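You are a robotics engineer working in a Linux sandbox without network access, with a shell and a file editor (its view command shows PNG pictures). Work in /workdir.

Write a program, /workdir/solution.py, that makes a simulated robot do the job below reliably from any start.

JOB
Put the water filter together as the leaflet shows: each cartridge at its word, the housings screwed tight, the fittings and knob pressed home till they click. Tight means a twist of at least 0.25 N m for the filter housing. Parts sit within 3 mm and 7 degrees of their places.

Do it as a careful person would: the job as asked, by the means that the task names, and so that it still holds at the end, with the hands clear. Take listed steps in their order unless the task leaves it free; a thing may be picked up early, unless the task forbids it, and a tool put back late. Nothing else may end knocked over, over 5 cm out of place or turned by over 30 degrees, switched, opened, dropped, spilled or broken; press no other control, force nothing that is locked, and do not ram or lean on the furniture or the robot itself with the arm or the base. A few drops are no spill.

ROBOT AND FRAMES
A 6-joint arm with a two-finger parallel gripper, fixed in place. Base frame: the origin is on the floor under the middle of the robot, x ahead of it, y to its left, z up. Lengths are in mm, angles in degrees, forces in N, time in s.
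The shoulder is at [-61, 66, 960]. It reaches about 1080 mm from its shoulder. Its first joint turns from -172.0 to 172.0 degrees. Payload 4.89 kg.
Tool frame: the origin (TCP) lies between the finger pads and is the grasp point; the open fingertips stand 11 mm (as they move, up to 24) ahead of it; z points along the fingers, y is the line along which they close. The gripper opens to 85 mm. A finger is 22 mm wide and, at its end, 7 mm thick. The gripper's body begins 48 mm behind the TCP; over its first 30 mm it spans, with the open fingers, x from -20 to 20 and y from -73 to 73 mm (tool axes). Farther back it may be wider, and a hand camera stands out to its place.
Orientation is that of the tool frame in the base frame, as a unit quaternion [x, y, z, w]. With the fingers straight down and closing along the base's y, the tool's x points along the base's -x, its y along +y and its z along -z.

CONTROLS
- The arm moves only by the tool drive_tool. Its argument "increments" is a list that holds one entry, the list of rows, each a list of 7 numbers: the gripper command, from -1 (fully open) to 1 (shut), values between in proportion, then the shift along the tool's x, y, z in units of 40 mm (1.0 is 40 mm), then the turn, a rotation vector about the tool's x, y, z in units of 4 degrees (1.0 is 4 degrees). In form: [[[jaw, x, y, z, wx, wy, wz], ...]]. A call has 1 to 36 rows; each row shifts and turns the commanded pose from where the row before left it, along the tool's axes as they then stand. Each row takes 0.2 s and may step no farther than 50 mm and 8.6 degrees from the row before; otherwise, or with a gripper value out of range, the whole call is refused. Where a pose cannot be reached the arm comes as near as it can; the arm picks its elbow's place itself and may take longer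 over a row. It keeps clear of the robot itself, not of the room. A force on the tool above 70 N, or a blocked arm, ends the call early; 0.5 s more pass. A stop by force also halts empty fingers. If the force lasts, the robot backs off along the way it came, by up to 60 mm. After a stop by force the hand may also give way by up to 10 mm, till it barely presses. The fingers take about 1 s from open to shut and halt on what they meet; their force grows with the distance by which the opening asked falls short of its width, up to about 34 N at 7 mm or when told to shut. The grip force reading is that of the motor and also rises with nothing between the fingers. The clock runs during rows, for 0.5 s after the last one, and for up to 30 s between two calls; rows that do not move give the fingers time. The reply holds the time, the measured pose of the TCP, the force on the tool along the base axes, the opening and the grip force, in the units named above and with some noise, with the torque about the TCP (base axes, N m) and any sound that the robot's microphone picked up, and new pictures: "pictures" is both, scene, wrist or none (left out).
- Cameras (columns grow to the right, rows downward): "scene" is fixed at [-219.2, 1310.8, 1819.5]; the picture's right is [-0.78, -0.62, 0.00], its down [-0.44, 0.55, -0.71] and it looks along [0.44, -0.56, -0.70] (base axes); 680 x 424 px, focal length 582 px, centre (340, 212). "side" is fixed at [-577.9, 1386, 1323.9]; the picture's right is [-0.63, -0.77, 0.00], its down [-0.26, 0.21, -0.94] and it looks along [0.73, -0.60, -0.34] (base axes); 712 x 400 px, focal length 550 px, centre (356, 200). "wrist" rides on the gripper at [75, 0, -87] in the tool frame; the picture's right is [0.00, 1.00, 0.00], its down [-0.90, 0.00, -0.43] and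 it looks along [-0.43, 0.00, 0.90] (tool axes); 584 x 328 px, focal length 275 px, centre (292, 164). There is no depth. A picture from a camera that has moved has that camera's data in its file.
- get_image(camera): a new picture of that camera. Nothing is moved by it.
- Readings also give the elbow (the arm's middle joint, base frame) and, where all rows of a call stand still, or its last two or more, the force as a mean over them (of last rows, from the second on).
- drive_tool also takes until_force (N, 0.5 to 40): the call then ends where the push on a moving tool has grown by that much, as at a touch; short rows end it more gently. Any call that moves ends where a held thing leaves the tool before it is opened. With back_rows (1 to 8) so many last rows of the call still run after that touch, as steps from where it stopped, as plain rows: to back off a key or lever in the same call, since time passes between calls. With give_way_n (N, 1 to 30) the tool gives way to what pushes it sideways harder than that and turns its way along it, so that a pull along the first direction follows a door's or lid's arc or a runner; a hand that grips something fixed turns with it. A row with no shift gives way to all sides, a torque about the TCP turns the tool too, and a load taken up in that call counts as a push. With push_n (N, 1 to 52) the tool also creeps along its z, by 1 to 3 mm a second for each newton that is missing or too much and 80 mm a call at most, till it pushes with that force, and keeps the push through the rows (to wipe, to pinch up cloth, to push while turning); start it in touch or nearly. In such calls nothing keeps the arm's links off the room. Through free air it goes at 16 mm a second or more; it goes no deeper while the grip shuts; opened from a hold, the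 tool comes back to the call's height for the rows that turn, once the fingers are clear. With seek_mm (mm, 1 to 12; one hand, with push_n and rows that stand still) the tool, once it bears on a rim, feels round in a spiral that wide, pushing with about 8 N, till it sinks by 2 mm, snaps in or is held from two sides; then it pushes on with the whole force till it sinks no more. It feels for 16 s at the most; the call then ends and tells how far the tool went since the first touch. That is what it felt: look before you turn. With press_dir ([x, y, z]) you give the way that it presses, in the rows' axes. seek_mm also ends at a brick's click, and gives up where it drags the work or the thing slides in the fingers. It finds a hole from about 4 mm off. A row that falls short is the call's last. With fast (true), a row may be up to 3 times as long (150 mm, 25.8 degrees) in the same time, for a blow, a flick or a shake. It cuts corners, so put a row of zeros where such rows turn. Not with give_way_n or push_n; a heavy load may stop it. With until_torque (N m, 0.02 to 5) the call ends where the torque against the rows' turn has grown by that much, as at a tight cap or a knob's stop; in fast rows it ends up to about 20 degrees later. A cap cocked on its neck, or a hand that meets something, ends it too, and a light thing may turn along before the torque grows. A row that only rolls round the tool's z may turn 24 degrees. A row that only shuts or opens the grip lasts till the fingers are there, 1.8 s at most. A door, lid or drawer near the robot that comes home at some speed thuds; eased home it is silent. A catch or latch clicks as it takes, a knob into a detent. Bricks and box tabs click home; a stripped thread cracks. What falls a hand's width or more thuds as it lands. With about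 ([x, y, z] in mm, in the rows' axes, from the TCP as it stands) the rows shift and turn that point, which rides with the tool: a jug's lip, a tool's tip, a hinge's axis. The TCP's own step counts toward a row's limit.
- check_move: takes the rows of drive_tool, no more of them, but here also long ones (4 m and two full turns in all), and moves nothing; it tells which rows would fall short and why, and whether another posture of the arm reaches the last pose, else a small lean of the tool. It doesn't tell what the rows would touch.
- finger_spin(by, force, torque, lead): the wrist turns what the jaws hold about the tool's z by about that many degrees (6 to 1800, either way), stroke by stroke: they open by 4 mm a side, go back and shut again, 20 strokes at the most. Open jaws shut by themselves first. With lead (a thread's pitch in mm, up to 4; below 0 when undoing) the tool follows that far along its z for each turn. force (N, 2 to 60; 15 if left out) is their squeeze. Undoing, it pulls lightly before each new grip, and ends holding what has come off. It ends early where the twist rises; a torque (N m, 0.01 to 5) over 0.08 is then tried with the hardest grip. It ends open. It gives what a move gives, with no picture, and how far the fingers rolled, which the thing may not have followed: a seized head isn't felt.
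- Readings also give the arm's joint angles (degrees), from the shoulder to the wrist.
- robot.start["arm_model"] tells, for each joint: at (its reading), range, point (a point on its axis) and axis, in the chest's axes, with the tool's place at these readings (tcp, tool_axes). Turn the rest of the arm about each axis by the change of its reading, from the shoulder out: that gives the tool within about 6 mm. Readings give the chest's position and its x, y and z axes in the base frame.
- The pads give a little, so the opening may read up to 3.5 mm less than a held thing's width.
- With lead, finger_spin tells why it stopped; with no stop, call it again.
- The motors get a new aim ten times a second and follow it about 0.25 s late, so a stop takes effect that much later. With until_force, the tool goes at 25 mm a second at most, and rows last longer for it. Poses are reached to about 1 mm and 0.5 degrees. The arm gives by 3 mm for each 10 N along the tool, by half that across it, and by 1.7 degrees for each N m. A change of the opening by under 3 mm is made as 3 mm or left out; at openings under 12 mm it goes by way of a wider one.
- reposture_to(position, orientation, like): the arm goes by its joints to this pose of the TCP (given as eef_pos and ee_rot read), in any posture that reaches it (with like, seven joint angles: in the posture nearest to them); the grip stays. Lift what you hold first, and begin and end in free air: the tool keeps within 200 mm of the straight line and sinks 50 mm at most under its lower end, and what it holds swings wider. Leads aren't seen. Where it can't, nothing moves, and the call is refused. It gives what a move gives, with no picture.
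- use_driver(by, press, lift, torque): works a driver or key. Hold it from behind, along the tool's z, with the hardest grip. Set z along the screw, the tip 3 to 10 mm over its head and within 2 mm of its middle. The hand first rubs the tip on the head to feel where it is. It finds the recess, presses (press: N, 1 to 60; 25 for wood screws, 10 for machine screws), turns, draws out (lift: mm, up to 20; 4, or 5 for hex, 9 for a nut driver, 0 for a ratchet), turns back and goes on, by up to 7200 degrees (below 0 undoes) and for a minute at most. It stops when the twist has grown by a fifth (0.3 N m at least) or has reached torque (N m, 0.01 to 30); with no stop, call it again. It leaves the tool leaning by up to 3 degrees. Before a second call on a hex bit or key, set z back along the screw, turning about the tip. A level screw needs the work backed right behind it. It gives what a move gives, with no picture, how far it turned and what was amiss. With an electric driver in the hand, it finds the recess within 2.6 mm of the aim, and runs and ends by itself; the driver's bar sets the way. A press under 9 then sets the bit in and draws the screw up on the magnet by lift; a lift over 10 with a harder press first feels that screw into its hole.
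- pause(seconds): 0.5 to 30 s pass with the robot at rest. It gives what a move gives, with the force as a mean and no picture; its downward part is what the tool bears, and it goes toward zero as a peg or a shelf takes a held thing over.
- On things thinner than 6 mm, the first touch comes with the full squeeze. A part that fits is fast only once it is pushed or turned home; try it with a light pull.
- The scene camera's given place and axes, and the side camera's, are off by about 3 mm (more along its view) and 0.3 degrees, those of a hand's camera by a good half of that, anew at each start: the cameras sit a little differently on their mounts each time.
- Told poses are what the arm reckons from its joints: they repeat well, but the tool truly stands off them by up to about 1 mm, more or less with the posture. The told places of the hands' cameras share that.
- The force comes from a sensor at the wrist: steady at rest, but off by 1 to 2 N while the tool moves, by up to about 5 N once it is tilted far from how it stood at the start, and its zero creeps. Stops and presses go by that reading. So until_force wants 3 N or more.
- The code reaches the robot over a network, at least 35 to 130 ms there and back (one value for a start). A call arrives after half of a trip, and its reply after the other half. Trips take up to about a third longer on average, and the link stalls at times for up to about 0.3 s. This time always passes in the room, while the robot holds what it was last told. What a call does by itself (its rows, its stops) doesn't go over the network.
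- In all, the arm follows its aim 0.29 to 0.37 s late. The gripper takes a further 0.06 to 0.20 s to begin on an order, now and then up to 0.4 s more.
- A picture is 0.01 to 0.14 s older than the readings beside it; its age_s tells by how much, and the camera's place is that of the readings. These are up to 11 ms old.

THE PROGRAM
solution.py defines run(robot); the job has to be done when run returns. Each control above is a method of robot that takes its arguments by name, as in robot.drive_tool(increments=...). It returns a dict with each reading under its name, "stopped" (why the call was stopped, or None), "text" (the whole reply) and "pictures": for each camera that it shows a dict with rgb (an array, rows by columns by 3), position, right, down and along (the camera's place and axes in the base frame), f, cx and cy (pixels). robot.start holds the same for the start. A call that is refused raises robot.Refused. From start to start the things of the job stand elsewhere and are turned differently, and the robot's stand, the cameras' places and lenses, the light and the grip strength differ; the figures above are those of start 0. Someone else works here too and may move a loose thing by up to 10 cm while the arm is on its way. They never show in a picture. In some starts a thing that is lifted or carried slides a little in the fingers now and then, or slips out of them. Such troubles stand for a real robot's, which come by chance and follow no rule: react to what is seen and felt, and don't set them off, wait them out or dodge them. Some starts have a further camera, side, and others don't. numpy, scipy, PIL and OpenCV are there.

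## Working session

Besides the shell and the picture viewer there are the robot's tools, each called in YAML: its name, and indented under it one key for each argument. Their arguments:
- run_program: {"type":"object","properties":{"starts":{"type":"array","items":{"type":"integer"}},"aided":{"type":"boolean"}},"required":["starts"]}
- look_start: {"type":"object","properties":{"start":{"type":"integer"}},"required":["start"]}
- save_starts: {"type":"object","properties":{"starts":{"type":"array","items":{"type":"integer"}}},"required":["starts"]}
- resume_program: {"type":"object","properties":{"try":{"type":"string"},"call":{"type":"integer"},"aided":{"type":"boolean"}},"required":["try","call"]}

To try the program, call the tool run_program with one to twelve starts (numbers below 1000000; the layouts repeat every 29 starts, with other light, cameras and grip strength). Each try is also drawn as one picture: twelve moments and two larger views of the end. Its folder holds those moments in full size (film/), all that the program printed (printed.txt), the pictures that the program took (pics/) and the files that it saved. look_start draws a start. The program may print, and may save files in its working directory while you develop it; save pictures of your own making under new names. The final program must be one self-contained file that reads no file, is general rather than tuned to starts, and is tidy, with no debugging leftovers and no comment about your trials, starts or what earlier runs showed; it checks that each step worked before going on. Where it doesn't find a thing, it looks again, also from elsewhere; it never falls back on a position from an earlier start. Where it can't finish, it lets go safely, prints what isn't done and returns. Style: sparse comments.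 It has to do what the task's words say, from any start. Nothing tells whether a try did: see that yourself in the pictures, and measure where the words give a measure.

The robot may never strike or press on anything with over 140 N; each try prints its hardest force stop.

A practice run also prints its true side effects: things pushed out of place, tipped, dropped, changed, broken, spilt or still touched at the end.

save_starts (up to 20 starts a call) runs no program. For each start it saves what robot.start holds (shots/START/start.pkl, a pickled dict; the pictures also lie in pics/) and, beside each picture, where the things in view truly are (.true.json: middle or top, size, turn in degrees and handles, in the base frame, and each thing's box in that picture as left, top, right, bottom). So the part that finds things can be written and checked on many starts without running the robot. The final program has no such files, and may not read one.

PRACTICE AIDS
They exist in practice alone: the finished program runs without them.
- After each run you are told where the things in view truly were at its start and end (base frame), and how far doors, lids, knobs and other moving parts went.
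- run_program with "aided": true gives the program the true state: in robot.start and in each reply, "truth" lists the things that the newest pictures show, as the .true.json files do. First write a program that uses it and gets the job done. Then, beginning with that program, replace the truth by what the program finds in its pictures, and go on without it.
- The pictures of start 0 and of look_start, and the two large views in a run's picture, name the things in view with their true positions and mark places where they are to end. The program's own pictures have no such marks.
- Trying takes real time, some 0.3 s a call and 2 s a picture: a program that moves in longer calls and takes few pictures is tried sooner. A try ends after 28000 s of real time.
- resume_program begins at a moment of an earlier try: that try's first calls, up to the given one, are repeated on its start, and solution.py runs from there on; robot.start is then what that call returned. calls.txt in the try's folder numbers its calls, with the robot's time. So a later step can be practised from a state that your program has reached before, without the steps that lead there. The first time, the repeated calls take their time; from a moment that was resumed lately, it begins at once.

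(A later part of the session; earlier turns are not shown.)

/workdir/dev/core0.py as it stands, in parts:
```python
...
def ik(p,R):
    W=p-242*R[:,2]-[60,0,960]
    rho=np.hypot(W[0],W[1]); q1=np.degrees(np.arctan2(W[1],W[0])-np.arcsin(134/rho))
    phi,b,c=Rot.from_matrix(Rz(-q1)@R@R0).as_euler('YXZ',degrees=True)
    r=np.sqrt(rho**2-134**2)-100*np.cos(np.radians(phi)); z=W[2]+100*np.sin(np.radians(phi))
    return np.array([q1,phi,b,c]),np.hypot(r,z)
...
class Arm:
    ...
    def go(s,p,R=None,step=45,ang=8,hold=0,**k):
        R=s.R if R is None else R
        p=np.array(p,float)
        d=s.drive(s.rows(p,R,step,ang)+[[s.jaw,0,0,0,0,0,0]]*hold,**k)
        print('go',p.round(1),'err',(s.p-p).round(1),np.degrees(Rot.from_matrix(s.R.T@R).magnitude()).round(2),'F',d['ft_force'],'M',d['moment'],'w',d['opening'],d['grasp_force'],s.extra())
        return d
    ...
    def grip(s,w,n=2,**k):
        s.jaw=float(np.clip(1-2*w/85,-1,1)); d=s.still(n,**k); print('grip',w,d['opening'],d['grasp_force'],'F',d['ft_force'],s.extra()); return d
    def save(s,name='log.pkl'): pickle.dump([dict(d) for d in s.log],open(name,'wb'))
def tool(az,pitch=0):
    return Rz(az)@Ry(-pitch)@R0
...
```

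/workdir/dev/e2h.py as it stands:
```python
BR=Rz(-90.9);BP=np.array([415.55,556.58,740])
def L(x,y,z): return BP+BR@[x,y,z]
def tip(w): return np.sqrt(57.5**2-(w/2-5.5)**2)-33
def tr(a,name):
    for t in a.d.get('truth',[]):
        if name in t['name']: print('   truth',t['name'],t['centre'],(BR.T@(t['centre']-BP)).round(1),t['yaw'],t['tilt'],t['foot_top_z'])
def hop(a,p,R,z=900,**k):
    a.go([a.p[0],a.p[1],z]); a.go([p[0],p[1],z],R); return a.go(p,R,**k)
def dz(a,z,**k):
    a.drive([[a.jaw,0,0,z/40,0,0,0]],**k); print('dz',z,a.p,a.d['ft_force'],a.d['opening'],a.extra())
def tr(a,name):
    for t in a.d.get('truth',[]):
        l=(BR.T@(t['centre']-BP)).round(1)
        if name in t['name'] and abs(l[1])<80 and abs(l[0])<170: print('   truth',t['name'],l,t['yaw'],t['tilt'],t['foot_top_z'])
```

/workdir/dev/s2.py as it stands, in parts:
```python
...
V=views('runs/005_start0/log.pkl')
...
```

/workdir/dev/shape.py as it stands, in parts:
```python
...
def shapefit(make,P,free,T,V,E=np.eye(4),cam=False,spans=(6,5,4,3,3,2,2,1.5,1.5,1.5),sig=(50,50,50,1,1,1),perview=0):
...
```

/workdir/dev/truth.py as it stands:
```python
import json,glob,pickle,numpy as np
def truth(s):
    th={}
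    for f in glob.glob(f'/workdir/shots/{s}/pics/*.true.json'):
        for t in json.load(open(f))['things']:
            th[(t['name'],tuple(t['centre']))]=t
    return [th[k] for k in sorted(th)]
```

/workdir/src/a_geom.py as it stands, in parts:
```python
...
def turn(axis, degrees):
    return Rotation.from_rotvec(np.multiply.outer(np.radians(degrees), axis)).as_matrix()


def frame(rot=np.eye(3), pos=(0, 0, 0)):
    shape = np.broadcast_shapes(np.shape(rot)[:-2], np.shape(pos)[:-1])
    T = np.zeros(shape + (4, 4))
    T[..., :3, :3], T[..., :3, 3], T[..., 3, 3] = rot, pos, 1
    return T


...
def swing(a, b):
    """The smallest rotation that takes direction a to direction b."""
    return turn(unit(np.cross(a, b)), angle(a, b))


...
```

View /workdir/start0/pics/000_scene.png

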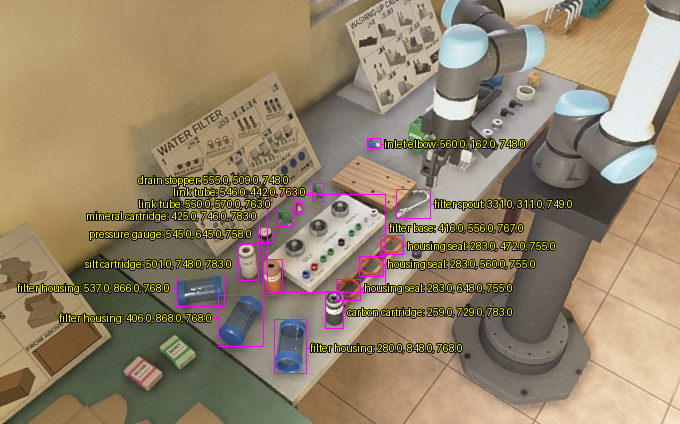

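```bash
cd /workdir && cat dev/s2.py; python3 -c "
import sys;sys.path.insert(0,'dev')
from truth import *
for t in truth(0): print(t)
"; cat dev/e2.py dev/e3.py; cat runs/009_start0/calls.txt | tail -30; ls start0/pics pics
```

```text
from shape import *
V=views('runs/005_start0/log.pkl')
def base(h,ny,nx,nr,nh,py,ph,pr,gr,x1,x2,x3,x4,kx,kr,kh,hr,sx,sy,ni,qr,qh,gi):
    p=box((-sx,-sy,0),(sx,sy,h),'white')
    for x in(-nx,0,nx): p+=post(h,nh,nr,'grey',at=(x,ny))+post(nh,nh+.05,ni,'hole',at=(x,ny))+post(nh,qh,qr,'grey',at=(x,ny))
    for x,r,t in((-x1,pr,'blue'),(-x2,pr,'red'),(-x3,gr,'green'),(-x4,gr,'green'),(0,pr,'black'),(x4,gr,'green'),(x3,gr,'green'),(x1,pr,'metal')):
        p+=post(h,ph,r,t,at=(x,py))
    p+=post(h,kh,kr,'grey',at=(kx,py))
    return Solid(p)
P=dict(h=27,ny=31,nx=85,nr=23.6,nh=47.2,py=-42,ph=39.2,pr=8.9,gr=7.9,x1=130,x2=100,x3=68,x4=40,kx=98,kr=4.1,kh=40.6,hr=5,sx=146.5,sy=69,ni=20.5,qr=6,qh=57,gi=4)
T=frame(turn(Z,-91),(415.5,556.4,740))
E=shift(0,0,5.)
P,T,E=shapefit(base,P,[k for k in P if k not in('py','hr','gi')],T,V[:10]+V[11:13],E=E,cam=True,sig=(50,50,1e-3,1e-5,1e-5,1),spans=(3,3,3,2,2,2,2,1.5,1.5,1.5,1.5))
pickle.dump((P,T,E),open('dev/cal0.pkl','wb'))
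ims=[draw(V[1],base(**P),T,2)]
def seal(r,ri,h): return Solid(post(0,h,r,'red',ri))
P,T,_=shapefit(seal,dict(r=28.5,ri=24,h=5),['r','ri','h'],frame(pos=(283,560,752)),V[10:13],E=E);ims.append(draw(V[11],seal(**P),T,3))
def stop(sr,sl,r,l): return Solid(post(0,sl,sr,'white')+post(sl,l,r,'red'))
T=frame(turn(Z,143+90)@turn(X,-90),(555,509,748))@shift(0,0,-14)
for T in (T,frame(turn(Z,143+90)@turn(X,90),(555,509,748))@shift(0,0,-14)):
    P,T,_=shapefit(stop,dict(sr=5,sl=12,r=8,l=28),['sr','sl','r','l'],T,[V[i] for i in(23,24,25,26,27,8)],E=E);ims.append(draw(V[24],stop(**P),T,4))
def link(sr,sl,cr,cl,r,br,top,x): return Solid(sum([post(0,sl,sr,'white',at=(s,0))+post(sl,cl,cr,'green',at=(s,0)) for s in(-x,x)],[])+pipe([(-x,0,cl-2)]+bend(-x+br,top-br,br,180,90)+bend(x-br,top-br,br,90,0)+[(x,0,cl-2)],r,'green'))
P,T,_=shapefit(link,dict(sr=4.4,sl=12,cr=7.2,cl=22,r=6,br=9,top=40,x=14),['sr','sl','cr','cl','r','br','top','x'],frame(turn(Z,-20),(546,442,740)),[V[i] for i in(23,24,25,8,9,0)],E=E);ims.append(draw(V[25],link(**P),T,4))
def elbow(sr,sl,r,l,ar,az,al): return Solid(post(0,sl,sr,'white')+post(sl,l,r,'blue')+rod((0,0,az),(-al,0,az),ar,'blue')+rod((-al,0,az),(-25,0,az),5.5,'white'))
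T=frame(turn(Z,125),(560,162,748))@frame(np.column_stack([X,Z,-Y]),(9,19,0))
P,T,_=shapefit(elbow,dict(sr=5.2,sl=12,r=8,l=38,ar=7,az=29,al=22),['sr','sl','r','l','ar','az','al'],T,V[18:23],E=E);ims.append(draw(V[20],elbow(**P),T,4))
rows=[ims];ims=[]
def spout(sr,sl,fr,fl,cr,cl,r,br,top,w,end): return Solid(post(0,sl,sr,'white')+post(sl,fl,fr,'metal')+post(fl,cl,cr,'metal')+pipe([(0,0,cl)]+bend(br,top-br,br,180,90)+bend(w-br,top-br,br,90,0)+[(w,0,end)],r,'metal'))
T=frame(turn(Z,-90),(331,311,749))@frame(turn(Z,-14)@np.column_stack([Y,Z,X]),(-69,-2,3))
P,T,_=shapefit(spout,dict(sr=5.2,sl=12,fr=12,fl=15,cr=8,cl=34,r=4.6,br=17,top=123,w=45,end=93),'sr sl fr fl cr cl r br top w end'.split(),T,V[13:18],E=E,spans=(9,8,7,6,5,4,3,3,2,2,1.5,1.5));ims.append(draw(V[13],spout(**P),T,3))
def knob(r,h,r0,h0): return Solid(post(0,h0,r0,'black')+post(h0,h,r,'black'))
p=V[29].ground(np.array([313,156.]),760);print(p)
P,T,_=shapefit(knob,dict(r=13,h=20,r0=12,h0=12),['r','h','r0'],frame(pos=(*p[:2],740)),[V[i] for i in(10,11,29,30,31)],E=E,sig=(50,50,1e-3,1e-5,1e-5,1));ims.append(draw(V[30],knob(**P),T,4))
def gauge(sr,sl,cr,cl,r,h,fr): return Solid(post(0,sl,sr,'white')+post(sl,cl,cr,'metal')+post(cl,h,r,'black')+post(h,h+.1,fr,'white'))
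G=dict(sr=5.2,sl=12,cr=7,cl=21,r=17,h=35,fr=15)
P,T,_=shapefit(gauge,G,['r','h','fr','cl'],frame(pos=(545,645,740)),[V[i] for i in(27,7,8,23,0,2)],E=E,sig=(50,50,1e-3,1e-5,1e-5,1));ims.append(draw(V[27],gauge(**P),T,4))
P,T,_=shapefit(gauge,P,['sr','cr','sl'],frame(turn(X,180),(536,698,775)),[V[i] for i in(28,33)],E=E,sig=(50,50,1e-3,1e-5,1e-5,1));ims.append(draw(V[28],gauge(**P),T,4))
rows.append(ims);ims=[]
def hous(r,m,g,c,h,b): return Solid(post(0,m,r,'blue',b)+post(m,c,g,'glass')+post(c,h,r,'blue'))
a=V[34].ground(np.array([340,112.]),768);b=V[34].ground(np.array([235,200.]),768);z=unit(b-a)
P,T,_=shapefit(hous,dict(r=28.5,m=18,g=27,c=84,h=98,b=24),['r','m','c','h','b'],frame(swing(Z,z),np.array([280,848,768.5])-49*z),V[32:38],E=E,spans=(9,8,7,6,5,4,3,3,2,2,1.5,1.5));ims.append(draw(V[34],hous(**P),T,2))
def cart(r,h,t,tr,b,l0,l1,c): return Solid(post(0,c,r,'grey')+post(c,l0,r-.5,'black')+post(l0,l1,r-.4,'white')+post(l1,t,r-.5,'black')+post(t,h,r,'grey')+post(h,h+.05,tr,'black',b))
P,T,_=shapefit(cart,dict(r=19,h=86,t=80,tr=17,b=10,l0=48,l1=66,c=6),['r','h','t','tr','b','l0','l1'],frame(pos=(259,729,740)),[V[i] for i in(32,33,34,36)],E=E,sig=(50,50,1e-3,1e-5,1e-5,1));ims.append(draw(V[34],cart(**P),T,3))
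rows.append(ims)
sheet('dev/m1.png',rows)
{'name': 'carbon cartridge', 'centre': [259.0, 729.0, 783.0], 'size': [38.0, 38.0, 86.0], 'yaw': 12.0, 'tilt': 0, 'foot_top_z': [740.0, 826.0], 'box': [325, 291, 343, 328]}
{'name': 'drain stopper', 'centre': [555.0, 509.0, 748.0], 'size': [16.0, 16.0, 28.0], 'yaw': 143.0, 'tilt': 90, 'foot_top_z': [740.0, 756.0], 'box': [295, 202, 302, 212]}
{'name': 'filter base', 'centre': [416.0, 556.0, 767.0], 'size': [296.0, 140.0, 54.0], 'yaw': -91.0, 'tilt': 0, 'foot_top_z': [740.0, 794.0], 'box': [267, 194, 385, 292]}
{'name': 'filter housing', 'centre': [280.0, 848.0, 768.0], 'size': [57.0, 57.0, 98.0], 'yaw': 126.0, 'tilt': 90, 'foot_top_z': [740.0, 797.0], 'box': [274, 319, 306, 373]}
{'name': 'filter housing', 'centre': [406.0, 868.0, 768.0], 'size': [57.0, 57.0, 98.0], 'yaw': -74.0, 'tilt': 90, 'foot_top_z': [740.0, 797.0], 'box': [218, 295, 263, 346]}
{'name': 'filter housing', 'centre': [537.0, 866.0, 768.0], 'size': [57.0, 57.0, 98.0], 'yaw': 50.0, 'tilt': 90, 'foot_top_z': [740.0, 797.0], 'box': [176, 275, 224, 306]}
{'name': 'filter spout', 'centre': [331.0, 311.0, 749.0], 'size': [24.0, 62.0, 128.0], 'yaw': -128.0, 'tilt': 94, 'foot_top_z': [731.0, 767.0], 'box': [396, 189, 430, 218]}
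{'name': 'housing seal', 'centre': [283.0, 472.0, 755.0], 'size': [57.0, 57.0, 6.0], 'yaw': -90.0, 'tilt': 0, 'foot_top_z': [752.0, 758.0], 'box': [380, 235, 403, 254]}
{'name': 'housing seal', 'centre': [283.0, 560.0, 755.0], 'size': [57.0, 57.0, 6.0], 'yaw': -90.0, 'tilt': 0, 'foot_top_z': [752.0, 758.0], 'box': [359, 256, 383, 276]}
{'name': 'housing seal', 'centre': [283.0, 648.0, 755.0], 'size': [57.0, 57.0, 6.0], 'yaw': -90.0, 'tilt': 0, 'foot_top_z': [752.0, 758.0], 'box': [336, 279, 360, 300]}
{'name': 'inlet elbow', 'centre': [560.0, 162.0, 748.0], 'size': [33.0, 16.0, 38.0], 'yaw': 125.0, 'tilt': 90, 'foot_top_z': [739.0, 756.0], 'box': [367, 138, 380, 148]}
{'name': 'link tube', 'centre': [546.0, 442.0, 763.0], 'size': [43.0, 14.0, 46.0], 'yaw': -20.0, 'tilt': 0, 'foot_top_z': [740.0, 786.0], 'box': [312, 183, 323, 201]}
{'name': 'link tube', 'centre': [550.0, 570.0, 763.0], 'size': [43.0, 14.0, 46.0], 'yaw': 7.0, 'tilt': 0, 'foot_top_z': [740.0, 786.0], 'box': [277, 209, 292, 226]}
{'name': 'mineral cartridge', 'centre': [425.0, 746.0, 783.0], 'size': [38.0, 38.0, 86.0], 'yaw': -101.0, 'tilt': 0, 'foot_top_z': [740.0, 826.0], 'box': [263, 259, 282, 295]}
{'name': 'pressure gauge', 'centre': [545.0, 645.0, 758.0], 'size': [34.0, 34.0, 35.0], 'yaw': 11.0, 'tilt': 0, 'foot_top_z': [740.0, 775.0], 'box': [258, 227, 272, 242]}
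{'name': 'silt cartridge', 'centre': [501.0, 748.0, 783.0], 'size': [38.0, 38.0, 86.0], 'yaw': -12.0, 'tilt': 0, 'foot_top_z': [740.0, 826.0], 'box': [238, 244, 258, 280]}
def run(robot):
    a=Arm(robot)
    cam=np.array([-577.9,1386,1323.9]);P=np.array([20,640,1180.]);az=np.degrees(np.arctan2(*(P-cam)[1::-1]))+180
    for dz in (0,-90):
        for w in (85,20):
            a.go(P,tool(az+dz,0),hold=1); a.grip(w); d=robot.get_image(camera='side'); a.log.append({**a.d,'pictures':d['pictures']})
    R=tool(-.9)
    a.grip(70)
    hop(a,[282.7,560.2,752+tip(57)+.3],R,hold=1,pictures='wrist')
    a.grip(58); a.grip(55,pictures='wrist')
    a.go(a.p+[0,0,40],pictures='wrist');tr(a,'seal')
    hop(a,L(0,32,58+tip(57)),R,z=850,hold=1,pictures='wrist');tr(a,'seal')
    a.go(L(0,32,28+tip(57)),R,step=2,until_force=4,pictures='wrist');tr(a,'seal')
    a.grip(70); a.go(a.p+[0,0,60],pictures='wrist');tr(a,'seal')
    # carbon
    hop(a,[258.6,728.7,826+tip(38)-25],R);a.grip(0,pictures='wrist')
    hop(a,L(0,32,60+86+tip(38)-25),R,z=930,hold=1,pictures='wrist');tr(a,'carbon')
    a.go(L(0,32,20+86+tip(38)-25),R,step=2,until_force=8,pictures='wrist');tr(a,'carbon')
    a.still(3,push_n=25);print(a.p,a.d['ft_force'],a.extra())
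    a.grip(60); a.go(a.p+[0,0,60],pictures='wrist');tr(a,'carbon')
    # link, across its length
    a.grip(56);Rl=tool(-20.2+90)
    hop(a,[545.6,442.3,740+14+tip(41)],Rl,z=930);a.grip(0,pictures='wrist')
    hop(a,L(54,-42,48+14+tip(41)),R,z=930,hold=1,pictures='wrist');tr(a,'link')
    a.go(L(54,-42,20+14+tip(41)),R,step=1,until_force=5,pictures='wrist');tr(a,'link')
    for f in (10,15,20,30): a.still(3,push_n=f);print(f,a.p,a.d['ft_force'],a.extra())
    a.grip(56); a.go(a.p+[0,0,60],pictures='wrist');tr(a,'link')
    a.save()
def dz(a,z,**k):
    a.drive([[a.jaw,0,0,z/40,0,0,0]],**k); print('dz',z,a.p,a.d['ft_force'],a.d['opening'],a.extra())
def run(robot):
    a=Arm(robot);R=tool(-.9)
    dz(a,20)
    for i in range(8): dz(a,2)
    a.still(pictures='wrist');tr(a,'link')
    dz(a,-10)
    for i in range(5): dz(a,-2)
    a.still(pictures='wrist');tr(a,'link')
    a.grip(56);a.go(a.p+[0,0,60]);a.grip(0)
    a.go(L(54,-42,76+24.3),R)
    for i in range(10): dz(a,2)
    a.still(pictures='wrist');tr(a,'link')
    dz(a,-40);a.grip(56);a.go(L(54,-42,28+14+tip(41)),R);a.grip(0)
    for i in range(4): dz(a,-2)
    a.still(pictures='wrist');tr(a,'link')
    for i in range(4): dz(a,2)
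    a.grip(56);a.go(a.p+[0,0,60])
    a.grip(16)
    hop(a,[282.7,648.2-26.3,752+24.3+1.5],R,hold=1)
    a.grip(0,pictures='wrist')
    a.go(a.p+[0,0,40],pictures='wrist');tr(a,'seal')
    hop(a,L(-86+26.3,32,60+24.3),R,z=880,hold=1,pictures='wrist');tr(a,'seal')
    dz(a,8)
    for i in range(4): dz(a,2)
    a.still(pictures='wrist');tr(a,'seal')
    a.grip(12); a.go(a.p+[0,0,60],pictures='wrist');tr(a,'seal')
    a.save()
56 74.0 s drive_tool
57 74.9 s drive_tool
58 75.8 s drive_tool
59 76.7 s drive_tool
60 77.6 s drive_tool
61 78.5 s drive_tool
62 79.3 s drive_tool
63 80.2 s drive_tool
64 81.5 s drive_tool
65 82.6 s drive_tool
66 84.0 s drive_tool
67 84.9 s drive_tool
68 87.0 s drive_tool
69 88.2 s drive_tool
70 89.7 s drive_tool
71 90.9 s drive_tool
72 92.8 s drive_tool
73 93.7 s drive_tool
74 96.3 s drive_tool
75 97.2 s drive_tool
76 98.1 s drive_tool
77 99.0 s drive_tool
78 99.9 s drive_tool
79 100.8 s drive_tool
80 101.7 s drive_tool
81 102.6 s drive_tool
82 103.5 s drive_tool
83 104.4 s drive_tool
84 106.2 s drive_tool
85 107.3 s drive_tool
pics:

start0/pics:
000_scene.json
000_scene.png
000_side.json
000_side.png
000_wrist.json
000_wrist.png
```

```bash
cd /workdir && cat >> dev/s2.py <<'E'
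for c,yaw in (((406,868,768.5),-74),((537,866,768.5),50),((280,848,768.5),126)):
  for d in (90,-90,0,180):
    z=turn(Z,yaw+d)@X
    print(c,d,end=' ');shapefit(hous,dict(r=27.8,m=17.4,g=27,c=81.6,h=97.5,b=23),[],frame(swing(Z,z),np.array(c)-49*z),V[32:39],E=E,spans=(3,2,2,1.5))
E
python3 dev/s2.py | grep -v '^{.r.: 27.8, ' ; cat runs/009_start0/printed.txt | cut -c1-150 | head -70
```

```text
n 7016 mad 0.18 pos [415.55 556.58 740.  ] eul [-90.9   0.   -0. ]
{'h': 27.7, 'ny': 31.89, 'nx': 85.98, 'nr': 23.59, 'nh': 44.31, 'py': -42.0, 'ph': 39.43, 'pr': 8.76, 'gr': 7.81, 'x1': 129.87, 'x2': 99.93, 'x3': 67.99, 'x4': 40.0, 'kx': 98.09, 'kr': 3.88, 'kh': 40.61, 'hr': 5.0, 'sx': 145.82, 'sy': 68.54, 'ni': 20.12, 'qr': 6.66, 'qh': 51.47, 'gi': 4.0}
cam [-0.3   0.02  5.06] [-0.136  0.066 -0.094]
n 380 mad 0.24 pos [282.67 560.23 752.28] eul [ 0.   -0.61 -0.23]
{'r': 28.46, 'ri': 24.21, 'h': 4.62}
n 328 mad 0.21 pos [544.19 516.94 747.64] eul [-126.64    0.    -90.61]
{'sr': 4.97, 'sl': 11.48, 'r': 7.57, 'l': 26.48}
n 66 mad 0.26 pos [566.45 500.01 747.59] eul [-1.2842e+02 -5.0000e-02  9.0650e+01]
{'sr': 6.43, 'sl': 8.16, 'r': 7.67, 'l': 28.0}
n 352 mad 0.16 pos [545.58 442.33 740.84] eul [-20.2    0.31  -0.13]
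{'sr': 4.15, 'sl': 10.63, 'cr': 6.66, 'cl': 19.56, 'r': 5.7, 'br': 8.92, 'top': 36.26, 'x': 14.09}
n 372 mad 0.26 pos [539.99 158.52 747.64] eul [125.66  -3.51  89.89]
{'sr': 5.08, 'sl': 11.53, 'r': 7.99, 'l': 36.15, 'ar': 6.69, 'az': 28.2, 'al': 22.2}
n 773 mad 0.35 pos [329.45 377.19 752.37] eul [-15.83  -6.45  93.14]
{'sr': 4.99, 'sl': 11.83, 'fr': 11.8, 'fl': 11.87, 'cr': 7.98, 'cl': 32.05, 'r': 2.96, 'br': 18.62, 'top': 119.89, 'w': 45.9, 'end': 93.0}
[220.06792926 451.911779   760.        ]
n 222 mad 0.15 pos [220.65 452.01 740.  ] eul [-0. -0.  0.]
{'r': 12.95, 'h': 15.27, 'r0': 12.95, 'h0': 12.0}
n 557 mad 0.11 pos [544.56 645.55 740.  ] eul [ 0. -0.  0.]
{'sr': 5.2, 'sl': 12.0, 'cr': 7.0, 'cl': 21.23, 'r': 16.74, 'h': 34.55, 'fr': 14.9}
n 129 mad 0.34 pos [535.3  698.19 775.  ] eul [ -0.   0. 180.]
{'sr': 5.03, 'sl': 15.38, 'cr': 5.28, 'cl': 21.23, 'r': 16.74, 'h': 34.55, 'fr': 14.9}
n 451 mad 0.29 pos [251.42 887.52 768.99] eul [36.34 42.56 90.78]
{'r': 27.83, 'm': 17.38, 'g': 27.0, 'c': 81.61, 'h': 97.54, 'b': 22.3}
n 1145 mad 0.19 pos [258.62 728.7  740.  ] eul [-0. -0. -0.]
{'r': 18.77, 'h': 85.53, 't': 77.09, 'tr': 16.88, 'b': 10.06, 'l0': 50.27, 'l1': 64.9, 'c': 6.0}
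(406, 868, 768.5) 90 n 7 mad 0.16 pos [359.46 856.57 769.12] eul [-80.73  73.91 -95.99]
(406, 868, 768.5) -90 n 4 mad 0.39 pos [454.52 883.95 771.97] eul [-77.96 -73.97  94.01]
(406, 868, 768.5) 0 n 426 mad 0.4 pos [393.74 915.04 767.03] eul [14.67 15.98 88.55]
(406, 868, 768.5) 180 n 508 mad 0.29 pos [419.43 820.82 768.9 ] eul [ 15.58 -16.   -91.03]
(537, 866, 768.5) 90 n 9 mad 0.22 pos [583.36 839.46 751.21] eul [ 38.6  -49.11 -84.48]
(537, 866, 768.5) -90 n 9 mad 0.28 pos [519.13 913.95 760.23] eul [41.77 50.88 94.95]
(537, 866, 768.5) 0 n 215 mad 0.32 pos [506.18 829.26 768.23] eul [-39.98  40.   -89.85]
(537, 866, 768.5) 180 n 221 mad 0.35 pos [569.   903.84 768.49] eul [-40.31 -40.    90.29]
(280, 848, 768.5) 90 n 6 mad 0.09 pos [317.84 881.34 779.89] eul [-60.9  -53.62 102.26]
(280, 848, 768.5) -90 n 10 mad 0.14 pos [240.93 821.06 766.41] eul [-52.32  54.07 -92.15]
(280, 848, 768.5) 0 n 372 mad 0.28 pos [308.49 808.45 767.69] eul [ 35.24 -35.99 -88.86]
(280, 848, 768.5) 180 n 495 mad 0.25 pos [251.4  887.42 769.13] eul [36.13 36.   90.56]
grip 16 16.3 0.0 F [0.0, -0.3, -0.1] 
go [170.  486.4 840. ] err [-0.3 -0.3  0.2] 0.16 F [0.2, -0.4, -0.1] M [0.03, 0.02, 0.01] w 16.3 0.0 
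go [282.7 621.9 840. ] err [ 1.2 -0.   0. ] 0.35 F [-0.2, -0.4, -0.4] M [0.06, -0.04, -0.01] w 16.3 0.0 
go [282.7 621.9 779.3] err [-0.5  0.3  0.4] 0.48 F [-0.1, -0.5, 0.5] M [0.07, 0.0, 0.01] w 16.3 0.1 
grip 0 0.0 25.0 F [0.4, -0.7, 2.6] ['stopped in row 1: the held thing left the tool; the commanded pose is now the measured one']
go [282.1 622.2 840. ] err [-0.1 -0.5 -0.4] 0.0 F [-0.5, 0.2, -0.4] M [-0.03, -0.08, 0.02] w 0.0 25.8 
go [448.5 616.1 840. ] err [0.4 0.2 0. ] 0.17 F [-0.3, 0.0, 0.1] M [-0.01, -0.05, 0.0] w 0.0 25.1 
go [448.5 616.1 822.3] err [-0.5 -0.3  0.2] 0.17 F [-0.3, -0.1, -0.3] M [0.03, -0.02, 0.0] w 0.0 25.2 
go [448.5 616.1 804.3] err [-0.3  0.1  5.6] 0.46 F [-0.4, 0.4, 0.7] M [-0.05, -0.07, 0.02] w 0.0 25.6 ['stopped in row 7: the force on the tool change
grip 12 12.2 0.1 F [-0.5, -0.6, 1.1] 
go [448.2 616.2 835.2] err [ 0.3  0.2 -0.7] 0.11 F [-0.7, -0.3, -0.3] M [0.03, -0.07, 0.02] w 12.2 0.0 
grip 51 50.9 0.1 F [-0.4, 0.0, -0.2] 
go [448.9 642.1 818.9] err [ 0.   0.3 -0.2] 0.26 F [-0.3, -0.5, 0.0] M [0.06, -0.03, 0.01] w 50.9 0.1 
go [448.9 642.1 788.9] err [-0.3 -0.1  0.1] 0.5 F [0.2, -0.5, 0.1] M [0.07, 0.03, 0.02] w 50.9 0.0 
go [448.6 642.  829. ] err [0.6 0.2 0.3] 0.11 F [-0.2, -0.6, -0.5] M [0.08, -0.05, 0.0] w 50.9 0.0 
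grip 16 16.0 0.1 F [-0.4, -0.5, -0.6] 
go [449.3 642.2 840. ] err [-0.5 -0.4 -0.2] 0.0 F [-0.4, -0.3, -0.5] M [0.01, -0.04, -0.01] w 16.0 0.1 
go [282.7 533.9 840. ] err [ 0.3 -0.5  0. ] 0.16 F [-0.2, -0.4, -0.3] M [0.06, 0.0, -0.01] w 16.0 0.1 
go [282.7 533.9 778.3] err [ 0.7  0.2 -0.6] 0.02 F [0.1, -0.3, 0.3] M [0.05, 0.04, 0.02] w 16.0 0.0 
grip 0 6.7 33.3 F [0.2, -0.2, -0.1] 
go [283.4 534.  840. ] err [-1.2  0.6  0.2] 0.0 F [0.0, 0.8, -0.2] M [-0.12, 0.0, 0.0] w 6.7 34.1 
go [447.1 530.1 840. ] err [ 0.6  0.2 -0.1] 0.13 F [-0.8, 0.1, -0.2] M [-0.02, -0.11, 0.02] w 6.7 33.0 
go [447.1 530.1 822.3] err [ 0.1 -0.7 -0.3] 0.02 F [0.4, 0.2, -0.3] M [-0.03, 0.05, 0.01] w 6.7 33.0 
go [447.1 530.1 804.3] err [-0.4  0.3  5.8] 0.13 F [0.3, 0.2, 0.2] M [-0.05, 0.05, 0.0] w 6.7 32.9 ['stopped in row 6: the force on the tool changed b
   truth housing seal [ 0.1 31.5 47. ] -90.0 0 [784.0, 790.0]
grip 12 12.2 0.2 F [0.3, 0.2, -0.1] 
go [446.7 530.5 835.1] err [-0.4 -0.3 -0.4] 0.0 F [0.2, -0.8, -0.4] M [0.11, 0.05, 0.0] w 12.2 0.1 
   truth housing seal [ 0.1 33.5 31. ] -90.0 0 [768.0, 774.0]
grip 51 50.9 0.1 F [0.4, -0.5, -0.4] 
go [447.5 556.1 818.9] err [ 0.5 -0.2 -0.1] 0.02 F [-0.2, -0.6, 0.5] M [0.08, -0.03, 0.02] w 50.9 0.1 
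go [447.5 556.1 788.9] err [0.6 0.1 5.1] 0.29 F [-0.5, -0.4, 10.4] M [-0.09, 0.0, 0.0] w 51.5 1.9 
go [448.1 556.2 834. ] err [-0.4 -0.3 -4.7] 0.16 F [0.4, 0.0, -0.1] M [0.01, 0.08, -0.01] w 50.9 0.0 
   truth housing seal [ 0.1 33.5 31. ] -90.0 0 [768.0, 774.0]
grip 16 16.0 0.1 F [0.2, -0.6, -0.3] 
go [447.7 556.  840. ] err [0.  0.  0.3] 0.16 F [-0.1, 0.2, -0.4] M [-0.04, 0.0, 0.0] w 16.0 0.1 
go [282.7 445.9 840. ] err [-0.6  0.5  0.5] 0.35 F [0.1, 0.3, 0.1] M [-0.06, 0.03, 0.01] w 16.0 0.0 
go [282.7 445.9 779.3] err [ 0.1  0.  -0.3] 0.5 F [0.1, -0.5, 0.2] M [0.07, 0.0, 0.02] w 16.0 0.0 
grip 0 6.4 33.0 F [0.5, -0.2, 0.7] 
go [282.8 445.9 840. ] err [-0.2 -0.1  0.1] 0.11 F [-0.5, 0.0, -0.2] M [-0.01, -0.06, 0.0] w 6.4 32.8 
go [445.8 444.1 840. ] err [ 0.5  0.2 -0.2] 0.12 F [-0.5, 0.1, -0.1] M [-0.02, -0.06, 0.0] w 6.4 33.4 
go [445.8 444.1 822.3] err [-0.7 -0.2 -0.2] 0.16 F [-0.3, 0.0, 0.1] M [-0.01, -0.02, 0.03] w 6.4 33.2 
go [445.8 444.1 804.3] err [0.2 0.3 5.8] 0.12 F [-0.6, -0.5, 0.8] M [0.01, -0.03, 0.02] w 6.4 33.3 ['stopped in row 6: the force on the tool changed b
   truth housing seal [ 0.1 33.5 31. ] -90.0 0 [768.0, 774.0]
   truth housing seal [87.1 31.8 46. ] -89.0 1 [782.0, 789.0]
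grip 12 12.2 0.1 F [-0.3, -0.1, -0.2] 
go [446.  444.4 835.1] err [-0.1 -0.3  0.1] 0.11 F [0.0, 0.0, -0.4] M [0.0, 0.0, 0.01] w 12.2 0.1 
   truth housing seal [ 0.1 33.5 31. ] -90.0 0 [768.0, 774.0]
   truth housing seal [87.1 32.8 31. ] -89.0 0 [768.0, 774.0]
grip 51 50.9 0.1 F [-0.2, 0.1, -1.0] 
go [446.2 470.1 818.9] err [-0.6  0.1 -0.1] 0.41 F [0.0, -0.1, -0.3] M [0.02, 0.0, 0.0] w 50.9 0.1 
go [446.2 470.1 788.9] err [0.5 0.5 5.2] 0.26 F [-2.3, -1.2, 11.8] M [-0.13, 0.08, 0.01] w 51.5 2.5 
go [446.7 470.6 834.1] err [-0.5 -0.3 -4.4] 0.23 F [-0.3, 0.0, 0.2] M [-0.02, -0.04, -0.01] w 50.9 0.1 
   truth housing seal [ 0.1 33.5 31. ] -90.0 0 [768.0, 774.0]
   truth housing seal [87.1 32.8 31. ] -89.0 0 [768.0, 774.0]
time 85.0134482383728 59.6
grip 45 44.8 0.0 F [0.0, 0.6, -0.1] 
go [446.3 470.4 860. ] err [ 0.  -0.4 -0.8] 0.0 F [0.3, 0.3, -0.3] M [-0.05, 0.05, 0.0] w 44.8 0.0 
go [220.6 452.  860. ] err [-0.1 -0.1 -0.3] 0.23 F [0.3, 0.0, 0.1] M [-0.01, 0.07, 0.01] w 44.8 0.0 
go [220.6 452.  768. ] err [-0.4 -0.1  0.2] 0.16 F [-0.1, -0.3, 0.1] M [0.08, 0.0, 0.02] w 44.8 0.1 
grip 0 25.9 34.0 F [0.2, 0.0, -0.5] 
go [220.9 452.3 860. ] err [-0.1 -0.6  0.5] 0.41 F [-0.2, 0.0, -0.2] M [0.01, -0.02, -0.02] w 25.9 33.5 
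go [372.  459.3 860. ] err [ 0.3  0.  -0.1] 0.16 F [0.2, -0.8, 0.1] M [0.1, 0.04, 0.01] w 25.9 34.7 
go [372.  459.3 812. ] err [0.2 0.4 0.5] 0.12 F [-0.3, -0.1, 0.3] M [0.03, -0.02, 0.02] w 25.9 33.6 
go [372.  459.3 788. ] err [ 0.5  0.5 19.4] 0.12 F [-0.5, 0.4, 0.2] M [-0.1, -0.04, 0.04] w 25.9 33.5 ['stopped in row 5: the force on the tool change
dz 2.5 [372.5 459.8 807.4] [-1.4, -0.7, 5.2] 25.9 
dz 2.5 [372.5 459.8 807.4] [-2.5, -1.9, 12.4] 25.9 
dz 2.5 [372.6 459.8 807.2] [-3.1, -2.5, 17.3] 25.9 
dz 2.5 [372.1 459.2 797.8] [0.5, 0.4, 0.4] 25.9 
dz 2.5 [372.1 459.2 797.7] [-0.9, -1.1, 7.4] 25.9 
dz -12 [372.2 459.2 806.9] [-0.4, 0.4, -0.7] 25.9 
```

```bash
cd /workdir && grep -n ' 59\.\| 58\.\| 60\.' runs/009_start0/calls.txt; cat > dev/e5.py <<'E'
import time
def run(robot):
    a=Arm(robot);R=tool(-.9);t0=time.time();a.jaw=1-2*a.d['opening']/85
    for p,x,nm in (((258.6,728.7),0,'carbon'),((425,746),86,'mineral'),((501,748),-86,'silt')):
        a.grip(60,1)
        hop(a,[*p,826+tip(38)-25],R,z=940);a.grip(0,1)
        hop(a,L(x,32,60+86+tip(38)-25),R,z=960)
        a.go(L(x,32,20+86+tip(38)-25),R,step=5,until_force=8);tr(a,nm)
        a.grip(60,1); a.go(a.p+[0,0,60],pictures='wrist');tr(a,nm)
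    print('T',a.d['t'])
    m=np.array([251.4,887.4,768.5]);u=np.array([.588,-.809,0])
    z=(-u-np.array([0,0,1.]))/2**.5; x=(-u+np.array([0,0,1.]))/2**.5
    Rp=np.column_stack([x,np.cross(z,x),z]);print(ik(m+70*u,Rp))
    a.grip(85,1)
    a.go([a.p[0],a.p[1],960]);a.go(m+70*u-80*z+[0,0,60],Rp);a.go(m+70*u-80*z);a.go(m+70*u,pictures='both');a.grip(0,1)
    a.go(a.p+[0,0,200],pictures='both')
    f=BR@[0,1,0]
    z=(f-np.array([0,0,1.]))/2**.5; x=(-f-np.array([0,0,1.]))/2**.5
    Rq=np.column_stack([x,np.cross(z,x),z]);print(ik(L(0,32,200),Rq))
    a.save()
E
cat dev/core0.py dev/e2h.py dev/e5.py > solution.py
```

```text
44:44 58.7 s drive_tool
45:45 59.6 s drive_tool
46:46 60.8 s drive_tool
```

```bash
cd /workdir && python3 - <<'E'
s=open('dev/e5.py').read()
s=s.replace("    a.save()\n","""    a.go(L(0,32,260),Rq);a.go(L(0,32,200),Rq,pictures='both');tr(a,'housing')
    a.go(L(0,32,150),Rq,step=5,until_force=5,pictures='wrist');tr(a,'housing')
    a.go(L(0,32,90),Rq,step=3,until_force=5,pictures='both');tr(a,'housing')
    a.grip(85,1,pictures='wrist');tr(a,'housing');a.go(a.p-70*z,pictures='wrist');tr(a,'housing')
    a.go(L(0,32,230),R,pictures='both');tr(a,'housing')
    print('T',a.d['t'])
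    a.save()
""")
open('dev/e5.py','w').write(s)
E
cat dev/core0.py dev/e2h.py dev/e5.py > solution.py
```

```text
(no output)
```

resume_program:
  try: "009_start0"
  call: 45
  aided: true

```text
start 0: the program ran to its end; ended at 138 s after 47 calls; force stops 0; side effects: none; picture: runs/010_start0/film.png
truly, at the start (base frame, mm): filter base middle [416.0, 556.0, 767.0], turned -91.0 degrees; housing seal middle [283.0, 648.0, 755.0], turned -90.0 degrees; silt cartridge middle [501.0, 748.0, 783.0], turned -12.0 degrees; housing seal middle [283.0, 560.0, 755.0], turned -90.0 degrees; carbon cartridge middle [259.0, 729.0, 783.0], turned 12.0 degrees; housing seal middle [283.0, 472.0, 755.0], turned -90.0 degrees; mineral cartridge middle [425.0, 746.0, 783.0], turned -101.0 degrees; link tube middle [550.0, 570.0, 763.0], turned 7.0 degrees; link tube middle [546.0, 442.0, 763.0], turned -20.0 degrees; filter housing middle [280.0, 848.0, 768.0], turned 126.0 degrees; filter housing middle [406.0, 868.0, 768.0], turned -74.0 degrees; filter housing middle [537.0, 866.0, 768.0], turned 50.0 degrees; inlet elbow middle [560.0, 162.0, 748.0], turned 125.0 degrees; drain stopper middle [555.0, 509.0, 748.0], turned 143.0 degrees; pressure gauge middle [545.0, 645.0, 758.0], turned 11.0 degrees; filter spout middle [331.0, 311.0, 749.0], turned -128.0 degrees
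truly, at the end (base frame, mm): filter base middle [416.0, 556.0, 767.0], turned -91.0 degrees; housing seal middle [286.0, 648.0, 755.0], turned -105.0 degrees; silt cartridge middle [449.0, 642.0, 811.0], turned -11.0 degrees; housing seal middle [449.0, 556.0, 771.0], turned -90.0 degrees; carbon cartridge middle [448.0, 556.0, 811.0], turned 13.0 degrees; housing seal middle [447.0, 469.0, 771.0], turned -89.0 degrees; mineral cartridge middle [447.0, 470.0, 811.0], turned -101.0 degrees; link tube middle [550.0, 570.0, 763.0], turned 7.0 degrees; link tube middle [546.0, 442.0, 763.0], turned -20.0 degrees; filter housing middle [448.0, 556.0, 829.0], turned -178.0 degrees; filter housing middle [406.0, 868.0, 768.0], turned -74.0 degrees; filter housing middle [537.0, 866.0, 768.0], turned 50.0 degrees; inlet elbow middle [560.0, 162.0, 748.0], turned 125.0 degrees; drain stopper middle [555.0, 509.0, 748.0], turned 143.0 degrees; pressure gauge middle [545.0, 645.0, 758.0], turned 11.0 degrees; filter spout middle [331.0, 311.0, 749.0], turned -128.0 degrees
 leant on something, up to 24 N', 'stops so far: 1', 'stopped in row 2: the arm was blocked (forearm on something outside); the commanded pose i']
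grip 0 56.3 33.0 F [-0.5, -2.7, 1.4] ['the forearm leant on something, up to 7 N', 'stops so far: 1']
go [296.  827.7 975.4] err [ 0.5 -0.4 -0.3] 0.09 F [-0.9, -1.6, -0.2] M [0.08, -0.06, -0.16] w 56.3 33.2 ['stops so far: 1']
(array([ 55.90334703, -28.70133716, -36.27804666, -47.22137468]), np.float64(506.92854241780077))
go [ 447.5  556.1 1000. ] err [ 0.8 -0.1 -0.4] 0.12 F [0.6, 1.9, -0.9] M [-0.28, 0.06, -0.13] w 56.3 33.0 ['stops so far: 1']
go [447.5 556.1 940. ] err [-0.8  0.3 -0.3] 0.12 F [1.0, 1.5, -0.9] M [-0.21, 0.11, -0.08] w 56.3 33.3 ['stops so far: 1']
   truth housing seal [ 0.1 33.5 31. ] -90.0 0 [768.0, 774.0]
   truth housing seal [87.1 32.8 31. ] -89.0 0 [768.0, 774.0]
   truth filter housing [ -0.   38.5 174. ] 180.0 1 [864.0, 963.0]
go [447.5 556.1 890. ] err [ 0.5  0.3 -0.1] 0.12 F [1.0, 1.1, -0.8] M [-0.18, 0.12, -0.05] w 56.3 33.2 ['stops so far: 1']
   truth housing seal [ 0.1 33.5 31. ] -90.0 0 [768.0, 774.0]
   truth housing seal [87.1 32.8 31. ] -89.0 0 [768.0, 774.0]
   truth filter housing [ -1.   39.4 124. ] 180.0 1 [814.0, 914.0]
go [447.5 556.1 830. ] err [ 0.4  0.2 30.8] 0.12 F [0.9, 1.1, 0.3] M [-0.18, 0.11, -0.06] w 56.3 33.5 ['stops so far: 1', 'stopped in row 12: the force on the tool changed by as much as was asked; the commanded po']
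   truth housing seal [ 0.1 33.5 31. ] -90.0 0 [768.0, 774.0]
   truth housing seal [87.1 32.8 31. ] -89.0 0 [768.0, 774.0]
   truth filter housing [-0.  38.5 95. ] 180.0 1 [785.0, 885.0]
grip 85 85.1 0.2 F [0.9, 1.4, 0.1] ['stops so far: 1']
   truth housing seal [ 0.1 33.5 31. ] -90.0 0 [768.0, 774.0]
   truth housing seal [87.1 32.8 31. ] -89.0 0 [768.0, 774.0]
   truth filter housing [ 0.1 32.5 89. ] -178.0 0 [780.0, 878.0]
go [398.4 557.1 910.3] err [ 0.1 -0.7  0.4] 0.16 F [1.0, 1.4, -0.9] M [-0.19, 0.02, -0.09] w 85.1 0.0 ['stops so far: 1']
   truth housing seal [ 0.1 33.5 31. ] -90.0 0 [768.0, 774.0]
   truth housing seal [87.1 32.8 31. ] -89.0 0 [768.0, 774.0]
   truth filter housing [ 0.1 32.5 89. ] -178.0 0 [780.0, 878.0]
go [447.5 556.1 970. ] err [0.6 1.3 0. ] 0.36 F [0.0, -0.3, -0.1] M [0.03, 0.0, -0.01] w 85.1 0.1 ['stops so far: 1']
   truth housing seal [ 0.1 33.5 31. ] -90.0 0 [768.0, 774.0]
   truth housing seal [87.1 32.8 31. ] -89.0 0 [768.0, 774.0]
   truth filter housing [ 0.1 32.5 89. ] -178.0 0 [780.0, 878.0]
T 138.1
```

```bash
cd /workdir && cut -c1-330 runs/010_start0/printed.txt | sed -n 8,16p;  cut -c1-430 runs/010_start0/printed.txt | grep -n -B4 -A2 'blocked'; ls runs/010_start0/pics; cat runs/010_start0/calls.txt | tail -3
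```

```text
go [447.5 556.1 883.9] err [ 0.9 -0.8  0.1] 0.51 F [0.1, 0.3, -1.2] M [-0.06, 0.02, 0.02] w 37.1 33.4 
go [447.5 556.1 843.9] err [-0.6  0.2  8.8] 0.26 F [-0.3, -0.3, 0.2] M [0.05, 0.11, 0.04] w 37.1 34.0 ['stopped in row 9: the force on the tool changed by as much as was asked; the commanded pos']
   truth carbon cartridge [ 0.1 32.5 71. ] 12.0 0 [768.0, 854.0]
grip 60 60.5 0.1 F [0.2, 0.1, -0.4] 
go [447.5 557.  912.6] err [-0.3 -0.4 -0.3] 0.0 F [0.2, 0.3, -0.1] M [-0.05, 0.05, 0.01] w 60.5 0.1 
   truth carbon cartridge [ 0.1 32.5 71. ] 12.0 0 [768.0, 854.0]
grip 60 60.5 0.0 F [0.1, 0.3, -0.2] 
go [447.3 556.7 940. ] err [-0.5 -0.5  0.4] 0.0 F [0.0, 0.0, -0.4] M [-0.01, 0.01, 0.0] w 60.5 0.0 
go [425. 746. 940.] err [-0.5  0.5  0.6] 0.36 F [-0.1, -0.7, 0.4] M [0.11, -0.01, 0.02] w 60.5 0.1 
42-grip 85 85.1 0.1 F [0.0, -0.4, -0.3] 
43-go [449.2 642.6 960. ] err [-0.3 -0.3  0.1] 0.11 F [-0.6, -0.3, 0.0] M [0.04, -0.08, -0.01] w 85.1 0.0 
44-go [325.8 785.  885.1] err [-0.7 -1.1 -0.7] 0.46 F [-0.3, -1.7, 0.8] M [0.09, -0.02, -0.1] w 85.1 0.2 
45-go [325.8 785.  825.1] err [0.2 0.8 0.2] 0.1 F [-0.7, -1.1, 0.9] M [0.03, -0.08, -0.11] w 85.1 0.1 
46:go [292.6 830.8 768.5] err [ 3.4 -3.1  6.6] 0.33 F [-0.7, -2.8, 0.7] M [0.23, -0.03, -0.21] w 85.1 0.0 ['the forearm leant on something, up to 24 N', 'stops so far: 1', 'stopped in row 2: the arm was blocked (forearm on something outside); the commanded pose i']
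47-grip 0 56.3 33.0 F [-0.5, -2.7, 1.4] ['the forearm leant on something, up to 7 N', 'stops so far: 1']
48-go [296.  827.7 975.4] err [ 0.5 -0.4 -0.3] 0.09 F [-0.9, -1.6, -0.2] M [0.08, -0.06, -0.16] w 56.3 33.2 ['stops so far: 1']
056_wrist.json
056_wrist.png
070_wrist.json
070_wrist.png
083_wrist.json
083_wrist.png
097_wrist.json
097_wrist.png
103_scene.json
103_scene.png
103_wrist.json
103_wrist.png
105_scene.json
105_scene.png
105_wrist.json
105_wrist.png
107_scene.json
107_scene.png
107_wrist.json
107_wrist.png
108_wrist.json
108_wrist.png
109_scene.json
109_scene.png
109_wrist.json
109_wrist.png
110_wrist.json
110_wrist.png
111_wrist.json
111_wrist.png
112_scene.json
112_scene.png
112_wrist.json
112_wrist.png
90 135.1 s drive_tool
91 136.2 s drive_tool
92 138.1 s drive_tool
```

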